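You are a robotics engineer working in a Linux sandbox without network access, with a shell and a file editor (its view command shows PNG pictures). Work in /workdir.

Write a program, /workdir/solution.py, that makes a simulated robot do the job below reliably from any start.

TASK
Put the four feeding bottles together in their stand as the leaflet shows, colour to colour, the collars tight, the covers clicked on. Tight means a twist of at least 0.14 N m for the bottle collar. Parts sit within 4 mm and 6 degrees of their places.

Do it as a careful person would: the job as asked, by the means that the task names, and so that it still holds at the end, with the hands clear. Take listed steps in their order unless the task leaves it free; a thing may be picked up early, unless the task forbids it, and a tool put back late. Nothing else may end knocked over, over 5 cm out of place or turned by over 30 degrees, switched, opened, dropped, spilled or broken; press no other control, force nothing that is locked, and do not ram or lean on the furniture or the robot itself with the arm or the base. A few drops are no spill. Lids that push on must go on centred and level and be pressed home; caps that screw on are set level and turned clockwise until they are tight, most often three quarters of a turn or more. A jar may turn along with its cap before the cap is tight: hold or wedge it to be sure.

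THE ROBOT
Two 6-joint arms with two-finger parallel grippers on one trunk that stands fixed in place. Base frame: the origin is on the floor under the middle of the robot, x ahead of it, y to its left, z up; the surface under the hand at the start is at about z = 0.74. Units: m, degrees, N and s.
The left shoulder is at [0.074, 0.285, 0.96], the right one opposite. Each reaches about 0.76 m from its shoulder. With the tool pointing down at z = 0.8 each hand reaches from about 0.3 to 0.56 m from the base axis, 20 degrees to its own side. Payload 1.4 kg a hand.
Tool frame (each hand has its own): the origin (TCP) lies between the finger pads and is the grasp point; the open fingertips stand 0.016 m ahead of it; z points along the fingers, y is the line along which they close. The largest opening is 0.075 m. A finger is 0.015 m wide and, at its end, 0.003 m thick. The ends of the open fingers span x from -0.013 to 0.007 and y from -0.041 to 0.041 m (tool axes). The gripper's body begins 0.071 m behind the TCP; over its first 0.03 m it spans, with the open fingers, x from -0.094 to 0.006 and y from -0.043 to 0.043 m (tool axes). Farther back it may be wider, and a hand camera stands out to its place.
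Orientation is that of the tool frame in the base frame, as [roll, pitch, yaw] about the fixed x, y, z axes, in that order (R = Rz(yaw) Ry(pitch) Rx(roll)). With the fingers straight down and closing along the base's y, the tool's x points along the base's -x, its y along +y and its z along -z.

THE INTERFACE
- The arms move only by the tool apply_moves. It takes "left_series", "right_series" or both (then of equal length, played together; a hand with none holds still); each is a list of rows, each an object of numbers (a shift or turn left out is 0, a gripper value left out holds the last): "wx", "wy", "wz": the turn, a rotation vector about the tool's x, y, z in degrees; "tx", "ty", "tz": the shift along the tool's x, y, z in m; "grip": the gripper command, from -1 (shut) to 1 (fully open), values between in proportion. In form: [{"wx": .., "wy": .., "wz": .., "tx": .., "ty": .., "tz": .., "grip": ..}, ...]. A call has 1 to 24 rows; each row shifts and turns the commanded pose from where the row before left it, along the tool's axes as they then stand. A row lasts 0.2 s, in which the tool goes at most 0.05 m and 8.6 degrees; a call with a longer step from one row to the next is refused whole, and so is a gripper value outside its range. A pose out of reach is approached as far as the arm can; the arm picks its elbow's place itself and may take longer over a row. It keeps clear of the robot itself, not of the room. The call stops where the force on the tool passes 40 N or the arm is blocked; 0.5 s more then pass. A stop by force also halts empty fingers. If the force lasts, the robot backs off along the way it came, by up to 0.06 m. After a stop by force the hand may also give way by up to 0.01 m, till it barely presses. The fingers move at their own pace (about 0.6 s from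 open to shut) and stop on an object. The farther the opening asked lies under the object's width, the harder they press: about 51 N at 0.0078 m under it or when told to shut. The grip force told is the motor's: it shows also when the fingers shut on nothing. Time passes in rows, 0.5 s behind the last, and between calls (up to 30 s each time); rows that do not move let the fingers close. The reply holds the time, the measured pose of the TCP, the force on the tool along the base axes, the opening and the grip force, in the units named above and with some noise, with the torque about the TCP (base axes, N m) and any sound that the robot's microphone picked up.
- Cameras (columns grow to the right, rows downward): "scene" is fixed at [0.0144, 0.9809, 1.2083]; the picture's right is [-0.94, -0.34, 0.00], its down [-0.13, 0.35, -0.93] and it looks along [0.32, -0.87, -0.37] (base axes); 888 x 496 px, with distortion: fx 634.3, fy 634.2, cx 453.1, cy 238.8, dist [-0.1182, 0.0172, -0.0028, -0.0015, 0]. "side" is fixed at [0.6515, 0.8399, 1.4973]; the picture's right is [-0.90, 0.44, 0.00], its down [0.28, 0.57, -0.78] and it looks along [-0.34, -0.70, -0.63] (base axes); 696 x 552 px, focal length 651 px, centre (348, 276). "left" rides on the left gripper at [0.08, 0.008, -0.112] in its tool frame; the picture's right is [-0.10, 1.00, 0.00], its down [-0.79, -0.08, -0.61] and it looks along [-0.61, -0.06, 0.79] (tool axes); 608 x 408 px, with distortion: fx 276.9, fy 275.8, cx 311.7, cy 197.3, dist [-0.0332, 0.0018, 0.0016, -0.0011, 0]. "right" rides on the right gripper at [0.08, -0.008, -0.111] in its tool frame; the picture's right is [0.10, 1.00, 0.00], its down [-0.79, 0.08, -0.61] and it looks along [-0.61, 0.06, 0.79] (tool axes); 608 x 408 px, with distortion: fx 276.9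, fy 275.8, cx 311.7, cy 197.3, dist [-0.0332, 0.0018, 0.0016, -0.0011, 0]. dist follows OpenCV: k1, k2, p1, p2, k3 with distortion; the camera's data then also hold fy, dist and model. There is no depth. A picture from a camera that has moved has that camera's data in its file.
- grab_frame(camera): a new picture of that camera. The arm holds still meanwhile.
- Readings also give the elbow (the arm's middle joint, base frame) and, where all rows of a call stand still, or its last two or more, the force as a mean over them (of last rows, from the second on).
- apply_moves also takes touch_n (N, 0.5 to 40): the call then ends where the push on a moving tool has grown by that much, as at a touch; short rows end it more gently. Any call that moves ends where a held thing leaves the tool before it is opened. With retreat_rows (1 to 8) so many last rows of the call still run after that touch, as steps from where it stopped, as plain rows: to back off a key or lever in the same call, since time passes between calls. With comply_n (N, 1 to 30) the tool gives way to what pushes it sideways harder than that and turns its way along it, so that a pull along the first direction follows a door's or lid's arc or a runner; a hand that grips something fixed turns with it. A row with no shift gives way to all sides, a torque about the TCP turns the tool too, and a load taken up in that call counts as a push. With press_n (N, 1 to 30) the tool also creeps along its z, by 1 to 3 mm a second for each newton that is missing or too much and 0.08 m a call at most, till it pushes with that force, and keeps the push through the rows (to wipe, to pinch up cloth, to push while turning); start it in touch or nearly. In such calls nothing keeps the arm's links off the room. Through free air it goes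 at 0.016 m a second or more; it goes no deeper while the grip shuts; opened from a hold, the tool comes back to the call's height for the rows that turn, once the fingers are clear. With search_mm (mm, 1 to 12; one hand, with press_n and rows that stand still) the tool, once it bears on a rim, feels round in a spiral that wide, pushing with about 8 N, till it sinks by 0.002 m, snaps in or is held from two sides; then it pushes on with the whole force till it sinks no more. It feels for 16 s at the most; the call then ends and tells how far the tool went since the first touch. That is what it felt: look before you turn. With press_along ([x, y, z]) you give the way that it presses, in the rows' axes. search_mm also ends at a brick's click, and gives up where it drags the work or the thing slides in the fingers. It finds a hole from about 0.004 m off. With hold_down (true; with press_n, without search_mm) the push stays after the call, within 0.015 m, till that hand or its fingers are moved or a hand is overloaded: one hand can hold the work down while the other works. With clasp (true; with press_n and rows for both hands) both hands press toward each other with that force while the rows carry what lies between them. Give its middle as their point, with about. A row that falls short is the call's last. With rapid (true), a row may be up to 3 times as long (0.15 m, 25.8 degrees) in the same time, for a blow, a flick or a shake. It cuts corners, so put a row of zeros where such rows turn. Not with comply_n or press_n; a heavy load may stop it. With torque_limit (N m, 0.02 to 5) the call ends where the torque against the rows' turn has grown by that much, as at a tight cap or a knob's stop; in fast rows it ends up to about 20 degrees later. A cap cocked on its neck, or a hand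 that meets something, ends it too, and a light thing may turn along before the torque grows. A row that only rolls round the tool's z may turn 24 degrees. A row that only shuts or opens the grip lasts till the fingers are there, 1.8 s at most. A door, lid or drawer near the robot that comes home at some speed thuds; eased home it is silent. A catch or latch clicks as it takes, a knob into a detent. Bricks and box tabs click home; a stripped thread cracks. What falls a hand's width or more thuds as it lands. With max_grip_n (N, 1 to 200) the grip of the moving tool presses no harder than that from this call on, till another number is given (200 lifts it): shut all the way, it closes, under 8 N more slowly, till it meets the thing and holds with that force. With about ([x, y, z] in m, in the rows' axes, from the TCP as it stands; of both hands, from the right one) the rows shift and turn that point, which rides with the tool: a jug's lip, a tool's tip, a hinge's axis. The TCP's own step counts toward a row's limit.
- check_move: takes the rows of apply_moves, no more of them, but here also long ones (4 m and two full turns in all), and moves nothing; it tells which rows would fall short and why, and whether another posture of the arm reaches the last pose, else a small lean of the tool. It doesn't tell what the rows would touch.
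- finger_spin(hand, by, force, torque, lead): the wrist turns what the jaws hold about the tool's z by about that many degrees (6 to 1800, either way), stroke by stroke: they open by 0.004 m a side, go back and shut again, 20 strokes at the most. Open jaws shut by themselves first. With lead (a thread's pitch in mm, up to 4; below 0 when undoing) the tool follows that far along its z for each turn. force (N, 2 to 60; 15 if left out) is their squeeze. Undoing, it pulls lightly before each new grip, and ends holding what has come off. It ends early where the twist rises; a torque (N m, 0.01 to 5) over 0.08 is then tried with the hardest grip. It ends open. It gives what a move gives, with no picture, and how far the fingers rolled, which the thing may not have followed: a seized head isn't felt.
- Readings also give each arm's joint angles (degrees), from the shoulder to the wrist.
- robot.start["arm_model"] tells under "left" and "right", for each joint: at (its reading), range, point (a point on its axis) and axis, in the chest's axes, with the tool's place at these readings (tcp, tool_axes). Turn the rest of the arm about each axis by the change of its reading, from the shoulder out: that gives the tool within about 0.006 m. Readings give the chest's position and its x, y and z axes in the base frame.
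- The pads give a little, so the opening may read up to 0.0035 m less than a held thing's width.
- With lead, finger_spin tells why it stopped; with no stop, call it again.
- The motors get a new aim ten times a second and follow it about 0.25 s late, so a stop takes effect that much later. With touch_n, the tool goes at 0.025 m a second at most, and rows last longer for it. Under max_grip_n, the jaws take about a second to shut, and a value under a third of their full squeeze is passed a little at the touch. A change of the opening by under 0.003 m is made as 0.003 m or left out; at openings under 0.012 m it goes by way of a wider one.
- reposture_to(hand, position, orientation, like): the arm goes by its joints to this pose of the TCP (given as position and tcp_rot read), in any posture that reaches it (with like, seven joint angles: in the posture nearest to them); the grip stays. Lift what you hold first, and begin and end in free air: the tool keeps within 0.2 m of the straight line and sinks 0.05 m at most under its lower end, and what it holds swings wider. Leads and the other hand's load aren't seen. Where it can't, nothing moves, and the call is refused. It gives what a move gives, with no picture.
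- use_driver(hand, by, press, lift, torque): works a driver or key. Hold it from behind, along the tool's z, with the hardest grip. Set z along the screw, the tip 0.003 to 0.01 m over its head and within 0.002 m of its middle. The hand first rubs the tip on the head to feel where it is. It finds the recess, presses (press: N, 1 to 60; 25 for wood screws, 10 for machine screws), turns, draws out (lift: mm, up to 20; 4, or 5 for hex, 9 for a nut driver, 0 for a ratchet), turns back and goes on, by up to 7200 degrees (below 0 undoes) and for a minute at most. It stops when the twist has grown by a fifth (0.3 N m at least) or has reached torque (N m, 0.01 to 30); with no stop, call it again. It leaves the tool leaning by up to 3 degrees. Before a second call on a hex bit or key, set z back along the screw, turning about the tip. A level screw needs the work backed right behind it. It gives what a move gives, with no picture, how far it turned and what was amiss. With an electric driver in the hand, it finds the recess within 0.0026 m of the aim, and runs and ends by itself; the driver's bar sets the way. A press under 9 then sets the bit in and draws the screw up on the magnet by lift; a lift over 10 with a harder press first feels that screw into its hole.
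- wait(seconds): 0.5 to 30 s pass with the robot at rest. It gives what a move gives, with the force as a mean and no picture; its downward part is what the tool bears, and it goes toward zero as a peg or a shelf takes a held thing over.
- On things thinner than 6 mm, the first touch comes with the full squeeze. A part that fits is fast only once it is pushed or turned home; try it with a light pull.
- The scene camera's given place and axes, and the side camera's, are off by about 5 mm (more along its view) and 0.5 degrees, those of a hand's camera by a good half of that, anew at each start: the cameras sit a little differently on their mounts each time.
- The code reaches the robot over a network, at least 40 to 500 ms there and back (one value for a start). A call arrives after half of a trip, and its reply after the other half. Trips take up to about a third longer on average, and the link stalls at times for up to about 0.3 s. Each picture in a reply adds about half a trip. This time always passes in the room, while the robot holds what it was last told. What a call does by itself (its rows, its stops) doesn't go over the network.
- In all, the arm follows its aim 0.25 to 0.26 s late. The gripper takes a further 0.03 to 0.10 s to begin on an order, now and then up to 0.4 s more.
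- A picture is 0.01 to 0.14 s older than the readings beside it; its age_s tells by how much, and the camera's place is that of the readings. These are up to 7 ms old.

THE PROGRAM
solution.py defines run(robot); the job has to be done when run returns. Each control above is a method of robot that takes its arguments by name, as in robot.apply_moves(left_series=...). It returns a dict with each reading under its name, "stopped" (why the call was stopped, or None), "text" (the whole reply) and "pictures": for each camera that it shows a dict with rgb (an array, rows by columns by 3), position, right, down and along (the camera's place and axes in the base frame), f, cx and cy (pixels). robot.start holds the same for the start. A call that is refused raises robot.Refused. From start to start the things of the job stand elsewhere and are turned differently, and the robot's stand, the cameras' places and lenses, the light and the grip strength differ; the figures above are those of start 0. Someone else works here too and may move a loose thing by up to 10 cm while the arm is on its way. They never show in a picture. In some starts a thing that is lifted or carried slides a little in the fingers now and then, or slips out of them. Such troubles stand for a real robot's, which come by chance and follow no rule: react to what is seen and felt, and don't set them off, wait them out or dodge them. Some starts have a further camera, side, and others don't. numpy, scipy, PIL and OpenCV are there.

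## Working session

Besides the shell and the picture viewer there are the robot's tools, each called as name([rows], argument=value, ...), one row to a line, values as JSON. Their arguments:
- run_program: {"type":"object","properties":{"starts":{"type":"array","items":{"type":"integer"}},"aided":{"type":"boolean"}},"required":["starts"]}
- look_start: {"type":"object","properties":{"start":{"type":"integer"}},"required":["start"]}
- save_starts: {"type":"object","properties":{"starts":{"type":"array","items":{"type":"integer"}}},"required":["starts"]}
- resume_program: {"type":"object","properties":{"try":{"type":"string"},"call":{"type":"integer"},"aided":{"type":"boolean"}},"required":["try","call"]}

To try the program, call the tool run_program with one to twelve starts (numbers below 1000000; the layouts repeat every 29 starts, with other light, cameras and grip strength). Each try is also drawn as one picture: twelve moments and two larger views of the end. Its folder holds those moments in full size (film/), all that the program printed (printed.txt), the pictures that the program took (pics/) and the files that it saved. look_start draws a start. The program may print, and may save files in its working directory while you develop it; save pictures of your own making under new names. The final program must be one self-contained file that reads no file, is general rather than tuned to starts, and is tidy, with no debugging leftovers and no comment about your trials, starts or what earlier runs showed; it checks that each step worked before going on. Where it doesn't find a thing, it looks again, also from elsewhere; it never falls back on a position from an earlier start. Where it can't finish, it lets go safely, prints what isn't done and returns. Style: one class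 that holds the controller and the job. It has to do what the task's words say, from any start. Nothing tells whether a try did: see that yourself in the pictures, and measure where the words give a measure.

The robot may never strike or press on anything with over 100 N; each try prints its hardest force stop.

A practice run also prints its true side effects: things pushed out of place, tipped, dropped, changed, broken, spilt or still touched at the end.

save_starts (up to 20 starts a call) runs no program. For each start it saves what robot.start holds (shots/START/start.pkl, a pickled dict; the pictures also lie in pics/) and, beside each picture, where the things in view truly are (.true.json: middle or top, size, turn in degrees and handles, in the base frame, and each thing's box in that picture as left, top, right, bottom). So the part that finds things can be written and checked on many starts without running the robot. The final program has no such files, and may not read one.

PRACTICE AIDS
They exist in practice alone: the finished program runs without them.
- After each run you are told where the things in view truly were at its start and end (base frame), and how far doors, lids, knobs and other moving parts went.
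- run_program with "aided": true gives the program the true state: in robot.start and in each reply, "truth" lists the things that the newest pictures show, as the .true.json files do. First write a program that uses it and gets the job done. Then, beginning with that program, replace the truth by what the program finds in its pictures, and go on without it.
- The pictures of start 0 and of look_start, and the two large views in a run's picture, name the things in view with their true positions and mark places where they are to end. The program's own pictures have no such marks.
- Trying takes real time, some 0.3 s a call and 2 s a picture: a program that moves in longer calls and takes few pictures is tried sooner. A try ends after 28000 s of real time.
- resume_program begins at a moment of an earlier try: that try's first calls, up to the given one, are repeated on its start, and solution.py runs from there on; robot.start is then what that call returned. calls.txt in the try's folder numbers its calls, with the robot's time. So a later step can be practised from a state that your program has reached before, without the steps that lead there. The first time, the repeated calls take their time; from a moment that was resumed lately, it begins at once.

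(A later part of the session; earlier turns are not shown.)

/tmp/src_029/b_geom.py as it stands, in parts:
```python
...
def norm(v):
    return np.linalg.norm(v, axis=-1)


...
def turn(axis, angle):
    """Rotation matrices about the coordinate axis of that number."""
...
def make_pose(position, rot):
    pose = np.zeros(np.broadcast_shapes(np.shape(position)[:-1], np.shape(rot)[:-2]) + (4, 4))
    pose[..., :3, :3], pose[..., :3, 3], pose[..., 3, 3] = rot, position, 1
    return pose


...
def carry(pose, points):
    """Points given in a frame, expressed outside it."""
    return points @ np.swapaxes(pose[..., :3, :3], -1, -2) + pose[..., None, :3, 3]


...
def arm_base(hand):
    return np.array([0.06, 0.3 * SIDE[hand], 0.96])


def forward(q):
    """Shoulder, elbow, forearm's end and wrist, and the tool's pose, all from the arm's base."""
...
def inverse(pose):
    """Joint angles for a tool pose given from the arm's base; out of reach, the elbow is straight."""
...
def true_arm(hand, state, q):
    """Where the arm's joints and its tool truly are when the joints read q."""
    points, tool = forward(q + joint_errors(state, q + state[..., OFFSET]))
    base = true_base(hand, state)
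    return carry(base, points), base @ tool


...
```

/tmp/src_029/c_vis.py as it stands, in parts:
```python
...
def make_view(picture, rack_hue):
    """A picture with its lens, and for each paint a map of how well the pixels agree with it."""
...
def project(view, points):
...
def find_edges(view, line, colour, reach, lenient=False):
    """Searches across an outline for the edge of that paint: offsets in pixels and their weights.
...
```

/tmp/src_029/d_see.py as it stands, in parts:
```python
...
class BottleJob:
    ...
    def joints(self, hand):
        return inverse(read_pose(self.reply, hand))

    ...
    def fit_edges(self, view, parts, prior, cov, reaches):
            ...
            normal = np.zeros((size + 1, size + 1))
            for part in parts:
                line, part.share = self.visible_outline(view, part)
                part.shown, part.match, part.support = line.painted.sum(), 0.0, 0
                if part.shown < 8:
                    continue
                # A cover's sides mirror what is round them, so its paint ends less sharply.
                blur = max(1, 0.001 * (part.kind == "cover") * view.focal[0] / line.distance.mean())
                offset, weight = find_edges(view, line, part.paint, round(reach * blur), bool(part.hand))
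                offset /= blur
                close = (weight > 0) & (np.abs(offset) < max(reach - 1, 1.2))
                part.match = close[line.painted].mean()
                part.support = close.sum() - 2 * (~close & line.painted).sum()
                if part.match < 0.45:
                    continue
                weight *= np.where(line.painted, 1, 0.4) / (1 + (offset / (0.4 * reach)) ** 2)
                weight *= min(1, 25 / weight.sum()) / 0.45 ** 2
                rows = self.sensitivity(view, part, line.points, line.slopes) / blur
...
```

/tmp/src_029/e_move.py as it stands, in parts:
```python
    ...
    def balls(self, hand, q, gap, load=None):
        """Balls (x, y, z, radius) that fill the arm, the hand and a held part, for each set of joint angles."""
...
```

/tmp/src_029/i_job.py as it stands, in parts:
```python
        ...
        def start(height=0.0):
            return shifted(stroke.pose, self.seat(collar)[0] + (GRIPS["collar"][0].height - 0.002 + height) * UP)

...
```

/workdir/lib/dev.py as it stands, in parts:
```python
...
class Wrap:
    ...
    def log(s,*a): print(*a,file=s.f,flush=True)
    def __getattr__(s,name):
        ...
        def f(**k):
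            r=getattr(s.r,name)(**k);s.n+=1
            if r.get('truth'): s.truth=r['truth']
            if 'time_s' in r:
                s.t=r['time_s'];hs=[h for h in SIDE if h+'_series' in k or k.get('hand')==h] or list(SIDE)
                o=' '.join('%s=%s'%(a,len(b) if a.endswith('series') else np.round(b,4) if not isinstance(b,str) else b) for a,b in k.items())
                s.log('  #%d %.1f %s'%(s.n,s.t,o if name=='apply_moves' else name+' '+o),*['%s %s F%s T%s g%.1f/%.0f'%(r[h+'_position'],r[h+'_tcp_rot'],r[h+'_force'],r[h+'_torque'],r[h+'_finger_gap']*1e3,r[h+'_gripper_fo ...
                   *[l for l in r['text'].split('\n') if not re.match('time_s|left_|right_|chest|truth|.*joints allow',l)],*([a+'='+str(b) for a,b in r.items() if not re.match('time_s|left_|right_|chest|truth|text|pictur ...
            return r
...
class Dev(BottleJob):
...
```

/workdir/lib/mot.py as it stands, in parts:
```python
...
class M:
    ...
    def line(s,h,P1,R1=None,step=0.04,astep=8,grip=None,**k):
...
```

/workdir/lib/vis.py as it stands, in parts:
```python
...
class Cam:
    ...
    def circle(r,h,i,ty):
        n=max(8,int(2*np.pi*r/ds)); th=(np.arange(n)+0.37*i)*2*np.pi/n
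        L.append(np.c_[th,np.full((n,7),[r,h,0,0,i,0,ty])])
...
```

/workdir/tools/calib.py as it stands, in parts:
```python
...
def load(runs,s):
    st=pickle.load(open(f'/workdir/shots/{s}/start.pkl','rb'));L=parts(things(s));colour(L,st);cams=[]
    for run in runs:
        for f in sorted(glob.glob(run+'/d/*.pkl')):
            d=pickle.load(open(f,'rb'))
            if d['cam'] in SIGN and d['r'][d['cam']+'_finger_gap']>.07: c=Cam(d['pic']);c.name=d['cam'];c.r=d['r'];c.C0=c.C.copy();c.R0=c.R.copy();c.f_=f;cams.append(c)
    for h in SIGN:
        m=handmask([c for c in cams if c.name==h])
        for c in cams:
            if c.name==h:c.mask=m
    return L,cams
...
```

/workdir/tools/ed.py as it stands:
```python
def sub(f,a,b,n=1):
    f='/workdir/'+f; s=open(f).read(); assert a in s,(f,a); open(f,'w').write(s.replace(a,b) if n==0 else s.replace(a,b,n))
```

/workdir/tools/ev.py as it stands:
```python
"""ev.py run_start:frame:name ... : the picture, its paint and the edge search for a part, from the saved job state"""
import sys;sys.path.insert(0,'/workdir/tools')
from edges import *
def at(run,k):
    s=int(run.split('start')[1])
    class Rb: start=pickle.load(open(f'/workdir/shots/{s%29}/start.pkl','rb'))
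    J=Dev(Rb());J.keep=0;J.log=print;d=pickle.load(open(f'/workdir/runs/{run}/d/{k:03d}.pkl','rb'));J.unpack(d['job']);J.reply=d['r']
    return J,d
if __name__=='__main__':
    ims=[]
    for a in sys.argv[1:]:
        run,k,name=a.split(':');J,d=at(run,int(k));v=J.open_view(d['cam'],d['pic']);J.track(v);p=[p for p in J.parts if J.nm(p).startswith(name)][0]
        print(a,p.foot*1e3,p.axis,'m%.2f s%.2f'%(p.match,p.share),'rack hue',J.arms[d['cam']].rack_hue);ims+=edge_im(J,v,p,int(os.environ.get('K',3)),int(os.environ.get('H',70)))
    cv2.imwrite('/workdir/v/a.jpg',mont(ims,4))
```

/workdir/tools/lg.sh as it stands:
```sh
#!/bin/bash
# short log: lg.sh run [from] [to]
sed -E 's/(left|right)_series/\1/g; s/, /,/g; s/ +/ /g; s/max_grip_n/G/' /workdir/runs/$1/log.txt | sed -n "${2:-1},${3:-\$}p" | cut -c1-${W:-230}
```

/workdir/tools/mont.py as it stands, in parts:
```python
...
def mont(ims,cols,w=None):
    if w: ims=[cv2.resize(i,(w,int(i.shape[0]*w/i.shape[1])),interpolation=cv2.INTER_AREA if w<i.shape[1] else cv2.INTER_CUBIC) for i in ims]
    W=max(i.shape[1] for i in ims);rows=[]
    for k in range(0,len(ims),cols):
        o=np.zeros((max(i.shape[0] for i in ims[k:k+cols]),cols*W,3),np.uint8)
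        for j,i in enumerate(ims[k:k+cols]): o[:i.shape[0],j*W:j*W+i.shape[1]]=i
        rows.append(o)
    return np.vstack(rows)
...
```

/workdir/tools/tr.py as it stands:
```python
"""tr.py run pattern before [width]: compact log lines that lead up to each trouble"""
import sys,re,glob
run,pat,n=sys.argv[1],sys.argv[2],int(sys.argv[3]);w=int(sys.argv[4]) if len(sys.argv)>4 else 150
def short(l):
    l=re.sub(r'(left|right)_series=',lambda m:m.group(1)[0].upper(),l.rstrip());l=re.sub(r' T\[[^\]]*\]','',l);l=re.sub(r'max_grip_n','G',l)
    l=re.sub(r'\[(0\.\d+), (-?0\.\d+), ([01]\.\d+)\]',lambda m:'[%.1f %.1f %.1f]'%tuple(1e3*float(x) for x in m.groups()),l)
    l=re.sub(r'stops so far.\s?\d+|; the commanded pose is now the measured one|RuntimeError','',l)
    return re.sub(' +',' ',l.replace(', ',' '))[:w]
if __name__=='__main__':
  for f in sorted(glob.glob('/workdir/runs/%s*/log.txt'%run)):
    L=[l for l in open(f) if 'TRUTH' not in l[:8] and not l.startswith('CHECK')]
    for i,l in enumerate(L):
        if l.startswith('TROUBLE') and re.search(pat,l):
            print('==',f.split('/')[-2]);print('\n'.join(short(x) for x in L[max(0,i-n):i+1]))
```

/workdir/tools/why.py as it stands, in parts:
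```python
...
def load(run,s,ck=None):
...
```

```bash
cd /workdir && python3 tools/tr.py 029 "not where" 3 170; for f in runs/029*/log.txt; do echo $f $(grep -c "LOST" $f) $(grep -c STANDLOST $f) $(grep GOMISS $f | awk '{print $2}' | sort -n | tail -3 | tr '\n' ' '); done
```

```text
== 029_start32
 #454 763.9 L1 G=200 [219.2 519.8 1022.9] [179.9 10.4 -124.8] F[-0.7 0.3 0.5] g46.0/0
 #455 768.2 L17 [432.7 -0.0 965.0] [-173.9 25.4 154.0] F[4.6 -5.0 1.5] g46.0/0
 look 117 #456 left riny84 ring97 boty85 botg85 venp33 teay94 teay81 teay16 teay91 colp91 colb92 colg82 covp94 covg93 LOST:teat2y[443. -13. 878.]
TROUBLE teat2y ('it is not where it was') ['bring' 'pick']
== 029_start34
 #351 554.6 R1 G=200 [219.9 -519.4 1024.0] [179.9 10.6 124.8] F[-0.6 0.1 -1.0] g45.9/0
 #352 558.6 R17 [283.3 -102.1 818.7] [179.5 22.5 -117.2] F[-0.5 0.2 0.5] g45.9/0
 look 96 #353 right rinb100 riny91 botb98 boty98 venp71 teay96 teay56 teay91 colb80
TROUBLE teat2y ('it is not where it was') ['bring' 'pick']
== 029_start34
 #358 571.5 L1 G=200 [218.5 518.2 1017.7] [-179.9 10.4 -125.1] F[-0.1 -0.1 -0.8] g47.0/0
 #359 576.3 L21 [281.5 -90.2 823.5] [-178.2 36.1 111.6] F[1.5 -0.7 0.0] g47.0/0
 look 97 #360 left rinb72 riny96 ring97 boty97 botg98 venp50 teay59 teay80 teay88 colp100 coly90 colg81 covb25 covy95 covg76
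TROUBLE teat2y ('it is not where it was') ['bring' 'pick']
== 029_start36
 #415 644.7 R1 G=200 [476.3 -195.3 975.9] [-177.9 20.9 -106.9] F[-2.1 -0.2 -0.1] g45.9/0
 #416 647.6 R11 [460.6 -194.6 968.7] [171.7 26.6 173.7] F[4.6 0.4 1.6] g45.9/0
 look 102 #417 right rinb95 riny95 ring100 botp100 botb93 boty84 botg79 venp72 venp55 venp74 teay10 colg100 covb100 LOST:teat3y[ 477. -190. 881.]
TROUBLE teat3y ('it is not where it was') ['bring' 'pick']
== 029_start64
 look 136 #639 right colb100 colg42 covy80
 #640 990.3 R3 [296.4 -463.4 780.5] [177.2 39.9 68.5] F[0.1 1.5 0.7] g64.5/0
 look 137 #641 right colb86 colg23 covy65 LOST:collar3g[ 285. -478. 740.]
TROUBLE collar3g ('it is not where it was') ['bring' 'pick']
== 029_start66
 #83 144.6 L1 [672.4 42.5 781.9] [-178.0 48.1 142.6] F[8.7 -2.5 -1.2] g58.2/0
 #84 145.5 L1 [672.5 44.9 778.8] [-177.8 47.6 142.9] F[5.7 -2.2 -0.5] g58.2/0
 look 31 #85 left teay97 colp73 colb38 covy88 covg74
TROUBLE bottle0p ('it is not where it was') ['bring' 'make_way' 'pick']
== 029_start69
 #891 1503.8 R1 G=200 [462.0 -167.6 949.2] [-179.1 21.1 -177.7] F[1.2 1.0 0.5] g66.2/0
 #892 1507.7 R15 [629.1 -541.6 816.1] [-175.8 51.8 164.2] F[-2.6 0.8 0.5] g66.2/0
 look 177 #893 right covp0 LOST:cover0p[ 673. -561. 740.]
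TROUBLE cover0p ('it is not where it was') ['bring' 'pick']
== 029_start70
 #487 774.5 R1 G=200 [219.3 -519.5 1016.9] [179.7 9.8 124.9] F[800.0 -600.0 0.0] g63.5/0
 #488 777.5 R12 [286.3 -509.6 806.0] [175.5 32.4 -165.0] F[-0.3 -2.2 0.2] g63.5/0
 look 130 #489 right rinp100 colp100 colb98 coly61 colg85 covp69 covb78 covg88
TROUBLE collar1b ('it is not where it was') ['bring' 'pick']
== 029_start70
 #493 784.0 R1 G=200 [286.6 -509.0 856.3] [175.5 32.5 -165.2] F[0.7 0.5 -0.8] g63.5/0
 #494 788.9 R21 [255.0 -430.0 806.4] [-178.0 44.8 69.9] F[3.7 -1.2 -1.7] g63.5/0
 look 131 #495 right colb31
TROUBLE collar1b ('it is not where it was') ['bring' 'pick']
runs/029_start29/log.txt 0 0
runs/029_start32/log.txt 3 0
runs/029_start34/log.txt 0 0
runs/029_start36/log.txt 1 0
runs/029_start38/log.txt 0 0
runs/029_start54/log.txt 0 0 26 33 34
runs/029_start60/log.txt 1 0
runs/029_start64/log.txt 2 0 19 20 32
runs/029_start66/log.txt 0 0
runs/029_start69/log.txt 2 0
runs/029_start70/log.txt 4 0 16
runs/029_start84/log.txt 0 0
```

```bash
cd /workdir && cat tools/mont.py | head -20; python3 - <<'EOF'
import cv2,numpy as np
fs=[('34',96),('34',97),('64',136),('64',137),('66',31),('69',177),('70',130),('70',131)]
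ims=[]
for s,k in fs:
    im=cv2.imread(f'/workdir/runs/029_start{s}/d/{k:03d}.jpg')[120:620,300:950].copy()
    cv2.putText(im,f'{s}:{k}',(5,20),0,.7,(0,255,255),2);ims.append(cv2.resize(im,None,fx=.75,fy=.75,interpolation=cv2.INTER_AREA))
cv2.imwrite('/workdir/v/a.jpg',np.vstack([np.hstack(ims[i:i+4]) for i in (0,4)]))
EOF
```

```text
import sys,cv2,numpy as np
def mont(ims,cols,w=None):
    if w: ims=[cv2.resize(i,(w,int(i.shape[0]*w/i.shape[1])),interpolation=cv2.INTER_AREA if w<i.shape[1] else cv2.INTER_CUBIC) for i in ims]
    W=max(i.shape[1] for i in ims);rows=[]
    for k in range(0,len(ims),cols):
        o=np.zeros((max(i.shape[0] for i in ims[k:k+cols]),cols*W,3),np.uint8)
        for j,i in enumerate(ims[k:k+cols]): o[:i.shape[0],j*W:j*W+i.shape[1]]=i
        rows.append(o)
    return np.vstack(rows)
if __name__=='__main__':
    # mont.py out cols width [crop=x0,y0,x1,y1] files
    out,cols,w=sys.argv[1],int(sys.argv[2]),int(sys.argv[3]);ims=[];c=None
    for f in sys.argv[4:]:
        if f.startswith('crop='): c=list(map(int,f[5:].split(','))) if f[5:] else None;continue
        i=cv2.imread(f)
        if c: i=i[c[1]:c[3],c[0]:c[2]]
        i=mont([i],1,w);t=f[-14:-4];cv2.putText(i,t,(4,14),0,0.45,(0,0,0),3);cv2.putText(i,t,(4,14),0,0.45,(0,255,255),1);ims.append(i)
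    cv2.imwrite(out,mont(ims,cols))
```

View /workdir/v/a.jpg

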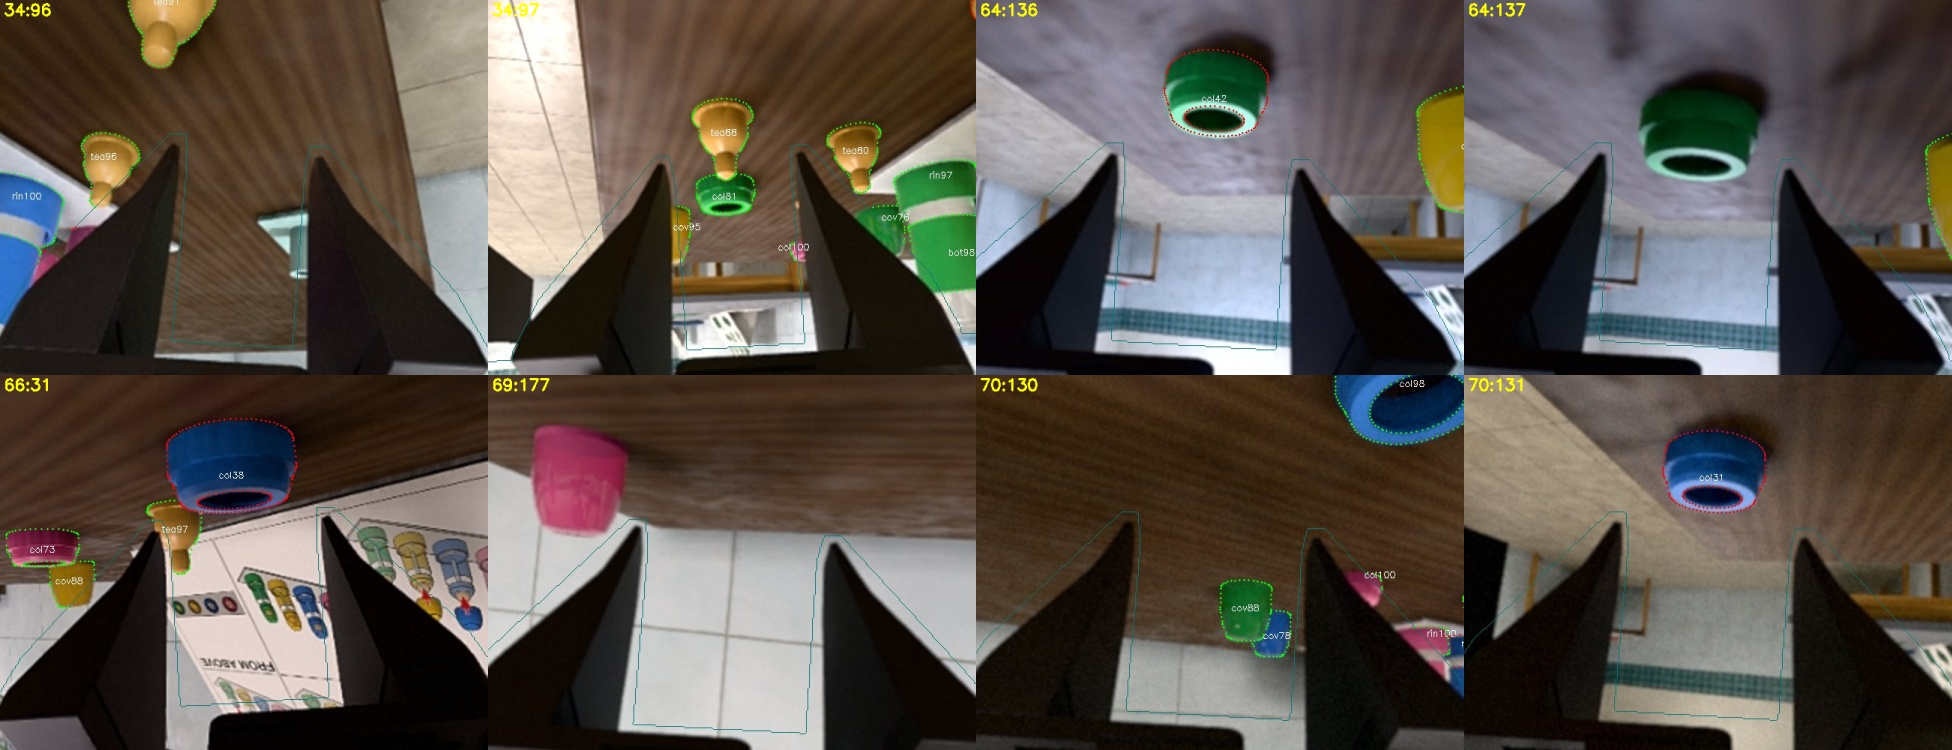

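```bash
cd /workdir && H=60 K=3 python3 tools/ev.py 029_start64:136:collar3 029_start64:137:collar3 029_start66:31:collar1 029_start70:131:collar1; cat tools/edges.py | head -30
```

```text
029_start64:136:collar3 [ 284.69 -477.82  739.92] [0. 0. 1.] m0.43 s1.00 rack hue 199.0409
029_start64:137:collar3 [ 284.64 -477.86  739.92] [0. 0. 1.] m0.23 s1.00 rack hue 199.0409
029_start66:31:collar1 [690.74  34.78 739.87] [0. 0. 1.] m0.39 s1.00 rack hue 167.63817
029_start70:131:collar1 [ 242.45 -473.57  740.1 ] [0. 0. 1.] m0.31 s1.00 rack hue 153.02318
"""helpers: replay a run up to a frame; draw the edge search for a part"""
import sys;sys.path.insert(0,'/workdir/lib');sys.path.insert(0,'/workdir/tools')
from dev import *
from mont import mont
os.chdir('/tmp')
def edge_im(J,v,p,k=5,half=60):
    line,sh=J.visible_outline(v,p);off,w=find_edges(v,line,p.paint,2,bool(p.hand));close=(w>0)&(np.abs(off)<1.2)
    c=project(v,J.middle(v,p)).astype(int);x0,y0=np.clip(c-half,0,v.size-2*half);out=[]
    for src in (np.clip(v.rgb,0,255).astype(np.uint8)[...,::-1],cv2.cvtColor((v.paint[p.paint]*255).astype(np.uint8),8)):
        im=cv2.resize(src[y0:y0+2*half,x0:x0+2*half],None,fx=k,fy=k,interpolation=cv2.INTER_CUBIC)
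        for u,ww,cl,pa in zip(line.pixels,w,close,line.painted):
            cv2.circle(im,tuple(np.round((u-[x0,y0]+.5)*k-.5).astype(int)),3 if pa else 1,(0,255,0) if cl else (0,160,255) if ww>0 else (0,0,255),-1)
        out.append(im)
    return out
def frames(run,s,last):
    class Rb: start=pickle.load(open(f'/workdir/shots/{s%29}/start.pkl','rb'))
    J=Dev(Rb());J.keep=0
    for k,f in enumerate(sorted(glob.glob(f'/workdir/runs/{run}_start{s}/d/*.pkl'))[:last+1]):
        d=pickle.load(open(f,'rb'));J.reply=d['r'];v=J.open_view(d['cam'],d['pic']);J.track(v);J.discover(v);yield k,J,v
```

View /workdir/v/a.jpg

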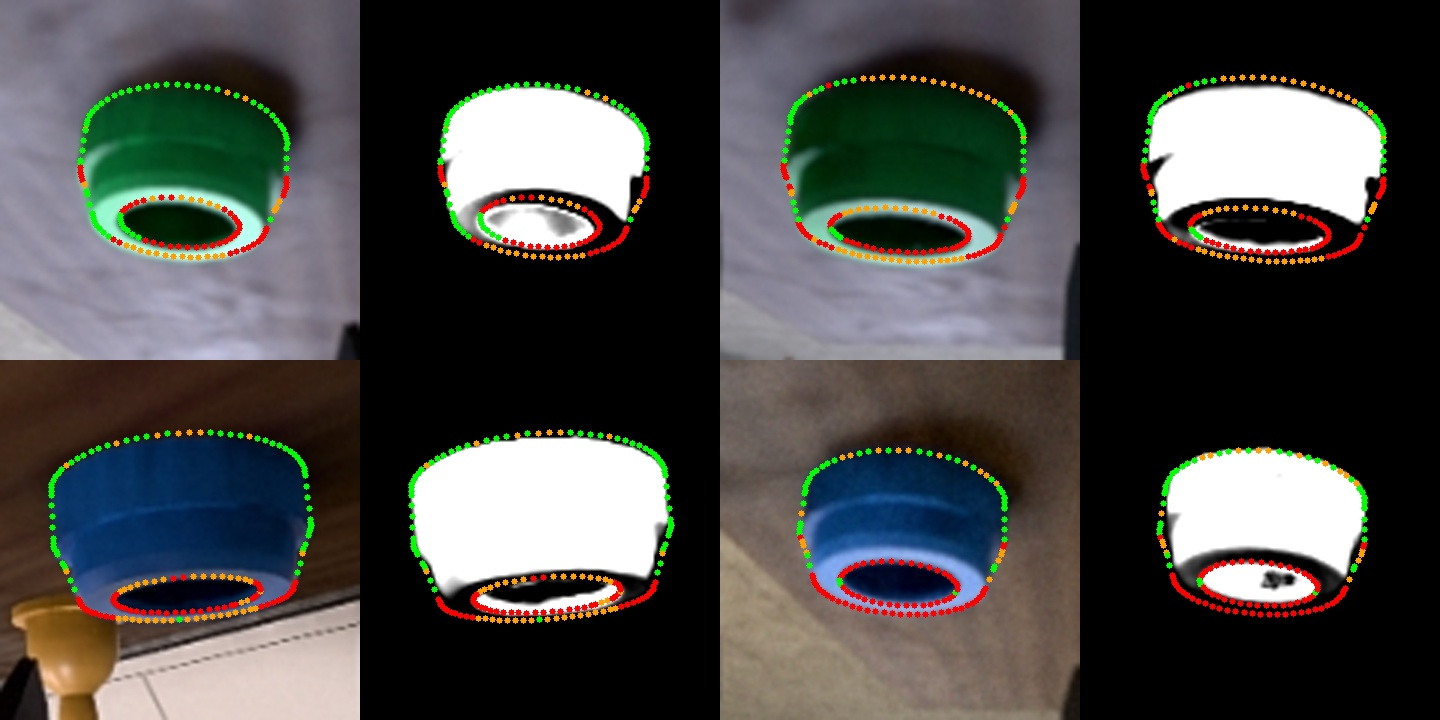

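```bash
cd /workdir && python3 - <<'EOF'
import sys;sys.path.insert(0,'/workdir/tools')
from ed import sub
sub('src/d_see.py','''                offset, weight = find_edges(view, line, part.paint, round(reach * blur), bool(part.hand))
''','''                sheen = part.kind == "collar" and not part.fitted and line.distance.mean() < 0.22
                offset, weight = find_edges(view, line, part.paint, round(reach * blur), sheen or bool(part.hand))
''')
EOF
tools/build.sh; H=60 K=3 python3 tools/ev.py 029_start64:136:collar3 029_start64:137:collar3 029_start66:31:collar1 029_start70:131:collar1; python3 tools/tr.py 029 "get to its place.*settle|out of reach" 9 150
```

```text
029_start64:136:collar3 [ 283.97 -478.55  739.93] [0. 0. 1.] m0.74 s1.00 rack hue 199.0409
029_start64:137:collar3 [ 284.33 -479.43  739.93] [0. 0. 1.] m0.77 s1.00 rack hue 199.0409
029_start66:31:collar1 [691.2   34.21 739.88] [0. 0. 1.] m0.76 s1.00 rack hue 167.63817
029_start70:131:collar1 [ 242.8  -473.87  740.08] [0. 0. 1.] m0.83 s1.00 rack hue 153.02318
== 029_start29
 #320 439.4 R1 G=200 [478.4 135.6 928.6] [-169.5 82.2 -120.7] F[0.4 -0.2 -1.2] g47.1/0
 #321 443.4 R17 [227.6 115.6 831.2] [169.3 8.5 -81.6] F[0.4 -0.4 -1.0] g47.1/0
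 look 79 #322 right venp94
 #323 445.0 R4 [219.6 120.5 794.6] [169.4 7.9 -81.6] F[-2.5 -6.1 0.7] g47.1/0
 look 80 #324 right venp93
 #325 446.4 R3 [214.3 123.5 771.5] [168.9 8.1 -81.6] F[-1.0 -0.7 1.3] g47.1/0
 #326 447.2 R1 [214.4 123.8 771.4] [169.0 8.1 -81.6] F[0.6 0.2 -0.3] g47.1/0
 #327 448.0 R1 [214.4 123.8 771.3] [169.0 8.1 -81.6] F[-0.8 0.5 0.5] g47.1/0
 #328 448.8 R1 [214.3 123.8 771.3] [169.0 8.1 -81.6] F[-0.3 0.1 0.3] g47.1/0 right hand out of reach approached as far as the arm can: row 1 (row 1: t
TROUBLE vent0p ('the right arm was stopped: it is out of reach') ['bring' 'pick' 'settle' 'glide' 'go' 'go']
== 029_start36
 look 169 #823 right colb97
 HOLD collar1b [ 6.28 -0.13 18.38] [-42.16 0.09 -90.68] m0.97 s0.76 g46.9 TILT 0/0 ERR teat [ 0.1 1.1 -1.5]
 #824 1307.5 R19 [475.7 2.9 950.1] [179.4 27.2 -142.4] F[-1.6 -1.4 -1.0] g46.9/21
 look 170 #825 right rinp97 rinb88 botp89 botb88 venp40 teay100 teay81 teay82 colp98 colb93 coly94
 HOLD collar1b [ 6.32 -0.15 18.24] [-41.91 0.23 -90.79] m0.94 s0.77 g46.9 TILT 1/1 ERR teat [ 1. 0.4 -0.1]
 #826 1309.1 R1 [478.5 -0.1 947.5] [179.2 27.3 -143.1] F[-4.3 -2.2 -2.2] g46.9/21
 #827 1310.0 R1 [479.6 1.7 953.4] [179.2 27.9 -142.9] F[2.5 1.7 0.6] g46.9/21
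 #828 1311.0 R1 [478.4 0.5 947.1] [179.0 27.3 -143.1] F[-8.4 -4.7 -2.9] g46.9/21
 #829 1312.0 R1 [476.5 -2.0 937.1] [178.9 27.0 -143.0] F[4.3 3.0 0.4] g46.9/22
TROUBLE collar1b ('the right hand does not get to its place') ['bring' 'put' 'settle']
== 029_start54
 #204 335.9 L17 [319.2 66.4 827.8] [-171.5 -8.6 98.1] F[1.1 -3.5 0.3] g46.9/0
 look 56 #205 left rinp78 rinb67 botp93 botb75 venp86 venp87 teay72 teay90
 #206 337.9 L4 [311.9 71.2 792.1] [-171.8 -8.7 98.4] F[1.2 -1.0 0.2] g46.9/0
 #207 338.7 L1 [311.7 71.9 788.8] [-171.6 -8.8 98.7] F[-0.1 -0.8 0.1] g46.9/0
 look 57 #208 left rinp81 rinb88 botp84 botb65 venp80 venp86 teay28
 #209 340.2 L2 [311.2 70.1 769.6] [-172.2 -7.9 98.4] F[600.0 -800.0 1600.0] g46.9/0 the left forearm leant on something up to 5 N the left forearm lea
 #210 341.0 L1 [311.8 68.5 766.3] [-172.9 -7.0 98.4] F[3.2 -2.1 1.3] g46.9/0 the left forearm leant on something up to 5 N the left forearm leant on s
 #211 341.8 L1 [310.0 70.7 767.9] [-172.1 -7.4 98.4] F[2.2 -1.8 1.2] g46.9/0 the left forearm leant on something up to 5 N the left forearm leant on s
 #212 342.9 L2 [316.1 65.1 774.3] [-171.4 -8.6 98.2] F[-0.4 1.3 1.4] g46.9/0 the left forearm leant on something up to 5 N the left forearm leant on s
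TROUBLE vent0p ('the left hand does not get to its place') ['bring' 'pick' 'settle']
== 029_start54
 GOMISS 26
 #224 356.1 L3 [320.7 60.5 774.6] [-173.5 -12.3 99.8] F[1.0 -2.0 6.7] g46.9/0 the left forearm leant on something up to 17 N the left forearm leant on
 GOMISS 23
 #225 357.1 L2 [319.3 62.0 771.9] [-173.5 -12.4 99.6] F[-0.7 -2.4 8.7] g46.9/0 the left forearm leant on something up to 20 N the left forearm leant o
 GOMISS 20
 #226 358.1 L2 [318.9 62.3 771.3] [-173.4 -12.7 99.5] F[-1.8 -1.4 11.7] g46.9/0 the left forearm leant on something up to 23 N the left forearm leant 
 GOMISS 19
 #227 359.4 L3 [330.4 47.8 782.0] [-171.0 -16.1 99.3] F[-1.7 0.5 9.8] g46.9/0 the left forearm leant on something up to 23 N the left forearm leant on
 GOMISS 17
TROUBLE vent0p ('the left hand does not get to its place') ['bring' 'pick' 'settle']
== 029_start64
 #112 229.2 L4 [455.5 20.8 788.5] [167.5 -37.7 65.4] F[-3.6 5.0 1.9] g67.6/0
 look 37 #113 left rinb100 riny92 ring100 botp69 botb95 boty97 botg69 venp84 venp97 venp79
 #114 231.1 L3 [462.5 22.6 779.6] [167.0 -37.5 64.2] F[-2.8 -3.2 5.2] g67.6/0
 #115 232.3 L2 [467.3 26.7 776.3] [166.4 -36.3 65.7] F[-1.8 -5.2 9.5] g67.6/0
 #116 233.2 L1 [469.2 28.5 775.7] [166.3 -36.4 66.1] F[-3.9 -3.2 11.3] g67.6/0
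 #117 234.2 L1 [469.2 29.3 775.7] [165.9 -36.6 66.3] F[-6.5 1.8 12.9] g67.6/0
 #118 235.1 L1 [469.8 30.0 775.9] [165.8 -36.7 66.5] F[-3.7 -5.1 12.8] g67.6/0
 #119 236.2 L2 [471.1 30.8 778.3] [167.8 -38.0 65.7] F[-5.3 1.8 7.6] g67.6/0
 GOMISS 16
TROUBLE bottle2y ('the left hand does not get to its place') ['bring' 'pick' 'settle']
== 029_start66
 #637 982.3 R1 G=200 [520.2 -5.8 877.9] [-174.7 38.7 167.1] F[1.2 1.4 -0.4] g59.7/0
 #638 985.9 R15 [526.7 -7.5 876.9] [179.7 38.8 -97.8] F[-10.1 -3.2 -1.1] g59.7/0
 look 141 #639 right venp0 teay88 teay72 teay70 teay42 colb96 coly83 colg75
 #640 987.7 R1 [528.5 -10.6 879.1] [179.8 38.8 -97.8] F[-3.5 -0.7 -0.9] g59.7/0
 #641 988.6 R1 [525.6 -9.9 876.3] [179.3 38.5 -98.0] F[3.0 1.3 -0.5] g59.7/0
 #642 989.6 R1 [528.9 -9.7 882.2] [179.6 39.1 -98.0] F[7.7 2.7 0.7] g59.7/0
 #643 990.7 R1 [525.4 -9.4 876.6] [179.4 38.5 -97.9] F[-9.2 -3.8 -0.1] g59.7/0
 #644 991.5 R1 [528.7 -9.2 881.7] [179.8 38.7 -97.8] F[-3.0 -0.7 -0.7] g59.7/0
 #645 992.4 R1 [531.8 -9.2 886.5] [179.7 38.6 -97.9] F[600.0 300.0 600.0] g59.7/0
TROUBLE collar2y ('the right hand does not get to its place') ['tighten' 'tighten' 'screw' 'settle']
```

```bash
cd /workdir && grep -h "leant" runs/02*/log.txt | sed 's/.*g[0-9.]*\/[0-9]* //' | cut -c1-120 | sed -E 's/[0-9]+ N/N N/g' | sort | uniq -c; grep -l leant runs/0*/log.txt; W=330 tools/lg.sh 029_start29 | grep "out of reach" | cut -c80-330; awk '/#203 /,/#245 /' runs/029_start54/log.txt | grep -v GOMISS | sed -E 's/the left forearm leant on something.*up to ([0-9]+) N.*/LEAN \1/; s/ T\[[^]]*\]//; s/, /,/g' | cut -c1-150; grep -B12 "#204 " runs/029_start54/log.txt | grep "PLAN\|STEP"
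```

```text
     16 the left forearm leant on something, up to N N the left forearm leant on something, up to N N=
runs/029_start54/log.txt
-0.02,-0.02,-0.03] g47.1/0 right hand out of reach,approached as far as the arm can: row 1 (row 1: the arm would meet the robot's body; short by 0.003 m and 0.0 degrees) right hand out of reach,approached as far as the arm can=row 1 (row 1: the arm wo
bring','pick','settle','glide','go','go']
  #203 331.8 left_series=1 max_grip_n=200 [0.4227,-0.049,0.9491] [-175.2,76.8,140.4] F[0.1,-0.4,-0.7] g46.9/0
  #204 335.9 left_series=17 [0.3192,0.0664,0.8278] [-171.5,-8.6,98.1] F[1.1,-3.5,0.3] g46.9/0
  look 56 #205 left rinp78 rinb67 botp93 botb75 venp86 venp87 teay72 teay90
  #206 337.9 left_series=4 [0.3119,0.0712,0.7921] [-171.8,-8.7,98.4] F[1.2,-1.0,0.2] g46.9/0
  #207 338.7 left_series=1 [0.3117,0.0719,0.7888] [-171.6,-8.8,98.7] F[-0.1,-0.8,0.1] g46.9/0
  look 57 #208 left rinp81 rinb88 botp84 botb65 venp80 venp86 teay28
  #209 340.2 left_series=2 [0.3112,0.0701,0.7696] [-172.2,-7.9,98.4] F[0.6,-0.8,1.6] g46.9/0 LEAN 5
  #210 341.0 left_series=1 [0.3118,0.0685,0.7663] [-172.9,-7.0,98.4] F[3.2,-2.1,1.3] g46.9/0 LEAN 5
  #211 341.8 left_series=1 [0.31,0.0707,0.7679] [-172.1,-7.4,98.4] F[2.2,-1.8,1.2] g46.9/0 LEAN 5
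  #212 342.9 left_series=2 [0.3161,0.0651,0.7743] [-171.4,-8.6,98.2] F[-0.4,1.3,1.4] g46.9/0 LEAN 5
TROUBLE vent0p RuntimeError('the left hand does not get to its place') ['bring','pick','settle']
  #213 343.9 wait seconds=0.5 [0.3161,0.0651,0.7743] [-171.4,-8.6,98.2] F[-0.3,0.1,2.4] g46.9/0 [0.2187,-0.5213,1.0196] [-179.9,9.7,124.5] F[0.8,-0.3,
  #214 345.4 left_series=4 [0.3113,0.0719,0.8194] [-169.9,-10.6,97.9] F[-0.1,-1.2,-1.2] g46.9/0
  #215 346.5 wait seconds=0.5 [0.3113,0.0719,0.8194] [-169.9,-10.6,97.9] F[-0.2,0.0,0.3] g46.9/0 [0.2187,-0.5213,1.0196] [-179.9,9.7,124.5] F[-0.1,0.7
CHECKPOINT 215 215
STEP vent0p ring blue setbacks 1 t 346 cpu 110 [283.14 178.37 743.49] [ 0.2  -0.97  0.15]
 PLAN 4.4 vent0p left h90 z [-0.22  0.29 -0.93] lean 62 None cpu 1.3
  #216 348.9 left_series=1 max_grip_n=200 [0.3113,0.0719,0.8195] [-169.9,-10.6,97.9] F[0.0,0.4,-0.3] g46.9/0
  #217 349.9 left_series=2 [0.3162,0.0606,0.8246] [-170.6,-17.1,96.9] F[-2.3,2.1,0.4] g46.9/0
  look 58 #218 left rinp70 rinb62 botp96 botb68 venp87 venp97 teay55 teay100
  #219 351.6 left_series=3 [0.3157,0.0669,0.7911] [-171.0,-16.1,98.9] F[0.3,-0.3,1.1] g46.9/0
  #220 352.4 left_series=1 [0.3174,0.0643,0.7885] [-171.6,-15.3,99.1] F[1.4,-1.8,1.3] g46.9/0 LEAN 4
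  #221 353.2 left_series=1 [0.3156,0.0662,0.7889] [-171.1,-15.5,99.1] F[-3.3,1.2,1.9] g46.9/0 LEAN 5
  look 59 #222 left rinp69 rinb77 botp95 botb60 venp85 venp85
  #223 354.9 left_series=3 [0.3258,0.0568,0.7751] [-173.8,-11.6,99.8] F[0.9,-3.4,4.1] g46.9/0 LEAN 11
  #224 356.1 left_series=3 [0.3207,0.0605,0.7746] [-173.5,-12.3,99.8] F[1.0,-2.0,6.7] g46.9/0 LEAN 17
  #225 357.1 left_series=2 [0.3193,0.062,0.7719] [-173.5,-12.4,99.6] F[-0.7,-2.4,8.7] g46.9/0 LEAN 20
  #226 358.1 left_series=2 [0.3189,0.0623,0.7713] [-173.4,-12.7,99.5] F[-1.8,-1.4,11.7] g46.9/0 LEAN 23
  #227 359.4 left_series=3 [0.3304,0.0478,0.782] [-171.0,-16.1,99.3] F[-1.7,0.5,9.8] g46.9/0 LEAN 23
TROUBLE vent0p RuntimeError('the left hand does not get to its place') ['bring','pick','settle']
  #228 360.5 wait seconds=0.5 [0.3304,0.0479,0.7819] [-171.0,-16.1,99.3] F[-1.9,-0.4,10.3] g46.9/0 [0.2187,-0.5213,1.0196] [-179.9,9.7,124.5] F[-0.5,-
  #229 361.7 left_series=3 [0.3164,0.0705,0.812] [-165.7,-23.2,98.2] F[0.8,-1.6,4.6] g46.9/0 LEAN 17
  #230 362.8 wait seconds=0.5 [0.3162,0.0706,0.8118] [-165.6,-23.2,98.2] F[-1.4,1.3,4.7] g46.9/0 [0.2187,-0.5213,1.0196] [-179.9,9.7,124.5] F[-0.5,0.1
CHECKPOINT 230 230
STEP vent0p ring blue setbacks 2 t 363 cpu 112 [283.78 178.43 743.59] [ 0.24 -0.96  0.15]
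 PLAN 4.5 vent0p left h90 z [-0.17 -0.01 -0.98] lean 80 None cpu 1.3
  #231 365.2 left_series=1 max_grip_n=200 [0.3161,0.0706,0.8117] [-165.6,-23.2,98.2] F[-2.7,0.7,4.4] g46.9/0 LEAN 8
  #232 366.6 left_series=4 [0.3058,0.1033,0.81] [-167.0,-6.7,102.9] F[3.5,-3.9,-1.2] g46.9/0 LEAN 8
  look 60 #233 left rinp8 rinb0 botp9 venp85 venp96 teay30
  #234 368.3 left_series=3 [0.3169,0.0804,0.7924] [-171.3,0.6,103.0] F[1.6,-2.6,-2.0] g46.9/0
  look 61 #235 left rinp80 rinb93 botp94 botb86 venp85 venp7 teay41 colp93
  #236 369.8 left_series=2 [0.3109,0.0776,0.7685] [-171.5,0.2,102.3] F[0.3,1.3,1.3] g46.9/0
  #237 370.6 left_series=1 [0.3107,0.0763,0.7668] [-171.7,0.5,102.1] F[0.9,-1.2,-0.1] g46.9/0
  #238 372.4 left_series=1 max_grip_n=20 [0.3095,0.0771,0.7653] [-171.6,0.5,102.0] F[0.0,1.2,0.3] g32.0/17
  #239 373.6 left_series=3 [0.3104,0.0771,0.7956] [-171.3,0.5,102.0] F[0.6,0.3,-0.5] g32.0/17
  look 62 #240 left rinp91 rinb94 botp93 botb71 venp83 venp18 teay0 teay76 colp96
 HOLD vent0p [89.25 -0.36 24.23] [-98.74   0.66 -15.83] m0.83 s0.62 g32.0 TILT 82/83 ERR bottle [-0.3  0.9  2. ] SLID [-1.21  0.23  2.27] 1
  #241 378.7 left_series=20 [0.4127,0.0421,0.989] [-159.1,81.2,-154.8] F[-0.5,0.6,0.7] g32.0/17
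  look 63 #242 left venp92
 HOLD vent0p [89.2  -0.35 24.08] [-98.76   0.64 -15.66] m0.92 s0.62 g32.0 TILT 1/1 ERR bottle [-1.  -4.5 -3.1]
  #243 379.8 left_series=1 [0.4121,0.0399,0.9899] [-160.6,81.7,-156.8] F[0.3,-0.4,-0.9] g32.0/17
  #244 381.6 left_series=6 [0.411,0.0392,0.9261] [-158.3,81.3,-154.3] F[0.2,-0.1,0.7] g32.0/17
  look 64 #245 left botb0 boty2 venp89 venp0
STEP vent0p ring blue setbacks 0 t 329 cpu 107 [283.25 178.44 743.47] [ 0.2  -0.97  0.15]
 PLAN 4.2 vent0p left h90 z [-0.2   0.16 -0.97] lean 70 None cpu 1.4
```

```bash
cd /workdir && cat > /tmp/body2.py <<'EOF'
import sys;sys.path.insert(0,'/workdir/lib')
from dev import *
import glob
rows=[]
for f in sorted(glob.glob('/workdir/runs/02[789]*/log.txt')):
    for l in open(f):
        m=re.match(r'  #(\d+) \S+ (left|right)_series.*?(\[.*?\]) (\[.*?\]) F.* g([\d.]+)/',l)
        if m: rows.append((f[14:25],int(m[1]),m[2],eval(m[3]),eval(m[4]),float(m[5])/1e3,"leant" in l))
out=[]
for r,n,h,p,rot,g,ref in rows:
    pose=make_pose(np.array(p)-arm_base(h),Rotation.from_euler('xyz',rot,degrees=True).as_matrix())
    q=inverse(pose);pts,tool=forward(q)
    c=carry(tool,HAND[-1:,:3])
    u=pts[2]-pts[1];t=np.clip((c-pts[1])@u/(u@u),0,1);du=(norm(c-pts[1]-t[:,None]*u))
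    out.append((r,n,h,ref,du.min(),t[0],q/DEG,(pts+arm_base(h))[1:].round(3).tolist()))
for o in out:
    if o[3]: print(*o[:3],'fore %.3f t%.2f'%o[4:6],o[6].round(),o[7])
print()
for o in sorted((o for o in out if not o[3]),key=lambda o:o[4])[:40:4]: print('  ',*o[:3],'fore %.3f t%.2f'%o[4:6],o[6].round())
EOF
python3 /tmp/body2.py; ls runs/029_start54/film | head -20
```

```text
029_start54 209 left fore 0.172 t0.81 [-46.  47.  91.  53.   2.  35.] [[0.208, 0.147, 1.141], [0.353, -0.002, 0.999], [0.343, 0.008, 0.926]]
029_start54 210 left fore 0.174 t0.83 [-46.  46.  92.  51.   2.  35.] [[0.207, 0.148, 1.142], [0.35, -0.001, 0.997], [0.341, 0.008, 0.924]]
029_start54 211 left fore 0.173 t0.82 [-46.  46.  92.  52.   2.  35.] [[0.207, 0.148, 1.142], [0.352, -0.0, 0.998], [0.342, 0.01, 0.925]]
029_start54 212 left fore 0.170 t0.77 [-46.  48.  87.  57.   2.  36.] [[0.212, 0.144, 1.135], [0.361, -0.01, 1.002], [0.35, 0.001, 0.93]]
029_start54 220 left fore 0.154 t0.65 [-47.  53.  78.  67.  -1.  33.] [[0.217, 0.132, 1.12], [0.37, -0.033, 1.006], [0.355, -0.017, 0.935]]
029_start54 221 left fore 0.154 t0.65 [-47.  53.  78.  67.  -1.  33.] [[0.217, 0.132, 1.121], [0.37, -0.032, 1.006], [0.355, -0.015, 0.935]]
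029_start54 223 left fore 0.162 t0.71 [-47.  52.  80.  61.  -1.  33.] [[0.217, 0.133, 1.122], [0.368, -0.028, 1.0], [0.357, -0.016, 0.928]]
029_start54 224 left fore 0.162 t0.71 [-47.  52.  82.  60.  -1.  32.] [[0.215, 0.134, 1.123], [0.365, -0.027, 0.998], [0.353, -0.014, 0.926]]
029_start54 225 left fore 0.163 t0.72 [-47.  52.  82.  60.  -1.  32.] [[0.215, 0.134, 1.123], [0.363, -0.025, 0.995], [0.351, -0.012, 0.923]]
029_start54 226 left fore 0.162 t0.72 [-47.  52.  82.  60.  -1.  32.] [[0.215, 0.133, 1.122], [0.363, -0.026, 0.994], [0.351, -0.013, 0.922]]
029_start54 227 left fore 0.146 t0.60 [-47.  59.  67.  72.  -1.  32.] [[0.228, 0.119, 1.095], [0.386, -0.052, 0.998], [0.37, -0.035, 0.927]]
029_start54 229 left fore 0.127 t0.51 [-46.  60.  64.  84.  -1.  32.] [[0.231, 0.121, 1.093], [0.395, -0.051, 1.008], [0.372, -0.027, 0.942]]
029_start54 231 left fore 0.127 t0.51 [-46.  60.  64.  84.  -1.  32.] [[0.231, 0.121, 1.093], [0.395, -0.051, 1.008], [0.372, -0.027, 0.942]]
029_start54 232 left fore 0.171 t0.76 [-40.  39.  95.  59.   6.  37.] [[0.203, 0.18, 1.165], [0.369, 0.039, 1.038], [0.356, 0.05, 0.965]]

   028_start51 353 left fore 0.090 t0.99 [-67.  56.  71.  25. -79. 109.]
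   028_start51 241 left fore 0.095 t0.98 [-62.  47.  94.  22. -72. 105.]
   028_start51 246 left fore 0.096 t0.98 [-62.  50.  94.  19. -72. 106.]
   028_start51 239 left fore 0.096 t1.00 [-62.  46.  93.  25. -72. 106.]
   028_start51 238 left fore 0.096 t1.00 [-62.  45.  94.  24. -72. 106.]
   029_start29 355 left fore 0.098 t1.00 [-57.  64.  63.  44. -69. 100.]
   029_start29 359 left fore 0.098 t1.00 [-56.  60.  60.  50. -69. 101.]
   028_start40 331 right fore 0.099 t1.00 [ 57.  51.  66.  58.  67. -94.]
   029_start29 348 left fore 0.099 t1.00 [-57.  61.  61.  47. -68. 101.]
   028_start31 722 left fore 0.100 t0.48 [ 27.  78.  36.  81.  36. -18.]
00_0s.png
01_37s.png
02_78s.png
03_156s.png
04_228s.png
05_338s.png
06_470s.png
07_646s.png
08_891s.png
09_1044s.png
10_1226s.png
11_1431s.png
```

View /workdir/runs/029_start54/film/05_338s.png

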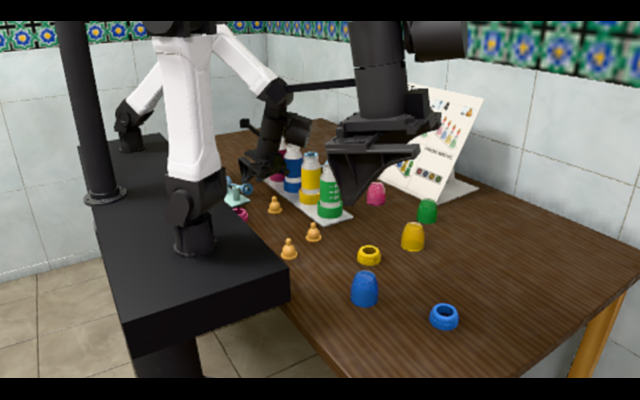

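```bash
cd /workdir && cat > /tmp/ov.py <<'EOF'
import sys;sys.path.insert(0,'/workdir/lib');sys.path.insert(0,'/workdir/tools')
from dev import *
from mont import mont
os.chdir('/tmp')
ims=[]
for s,cam,h in [(0,'scene','left'),(0,'side','left'),(0,'side','right'),(3,'scene','left'),(5,'scene','left'),(8,'scene','left')]:
    st=pickle.load(open(f'/workdir/shots/{s}/start.pkl','rb'))
    if cam not in st['pictures']: continue
    class Rb: start=st
    J=Dev(Rb());v=make_view(st['pictures'][cam],0);q=J.joints(h)
    pts,tool=true_arm(h,J.arms[h].state,q)
    c,r=J.balls(h,q[None],.075);c=c[0]
    k=4;u0=project(v,pts[3]).astype(int);x0,y0=np.clip(u0-[75,70],0,v.size-150)
    im=cv2.resize(np.clip(255*(v.rgb[y0:y0+150,x0:x0+150,::-1]/255)**.55,0,255).astype(np.uint8),None,fx=k,fy=k,interpolation=cv2.INTER_CUBIC)
    for cc,rr in zip(c,r):
        if rr>.02:
            u=(project(v,cc)-[x0,y0]+.5)*k;cv2.circle(im,tuple(u.astype(int)),int(rr*v.focal[0]/((cc-v.pose[:3,3])@v.pose[:3,2])*k),(0,255,0),1)
    x4=(tool[:3,:3]@turn(2,-q[5]))[:,0]
    for d in np.arange(-.12,.061,.02):
        u=(project(v,pts[3]+d*x4)-[x0,y0]+.5)*k;cv2.circle(im,tuple(u.astype(int)),3,(0,0,255) if abs(d)>1e-6 else (255,255,0),-1)
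    cv2.putText(im,f'{s} {cam} {h} q6 {q[5]/DEG:.0f}',(5,20),0,.6,(0,255,255),2);ims.append(im)
cv2.imwrite('/workdir/v/a.jpg',mont(ims,3))
EOF
python3 /tmp/ov.py
```

```text
(no output)
```

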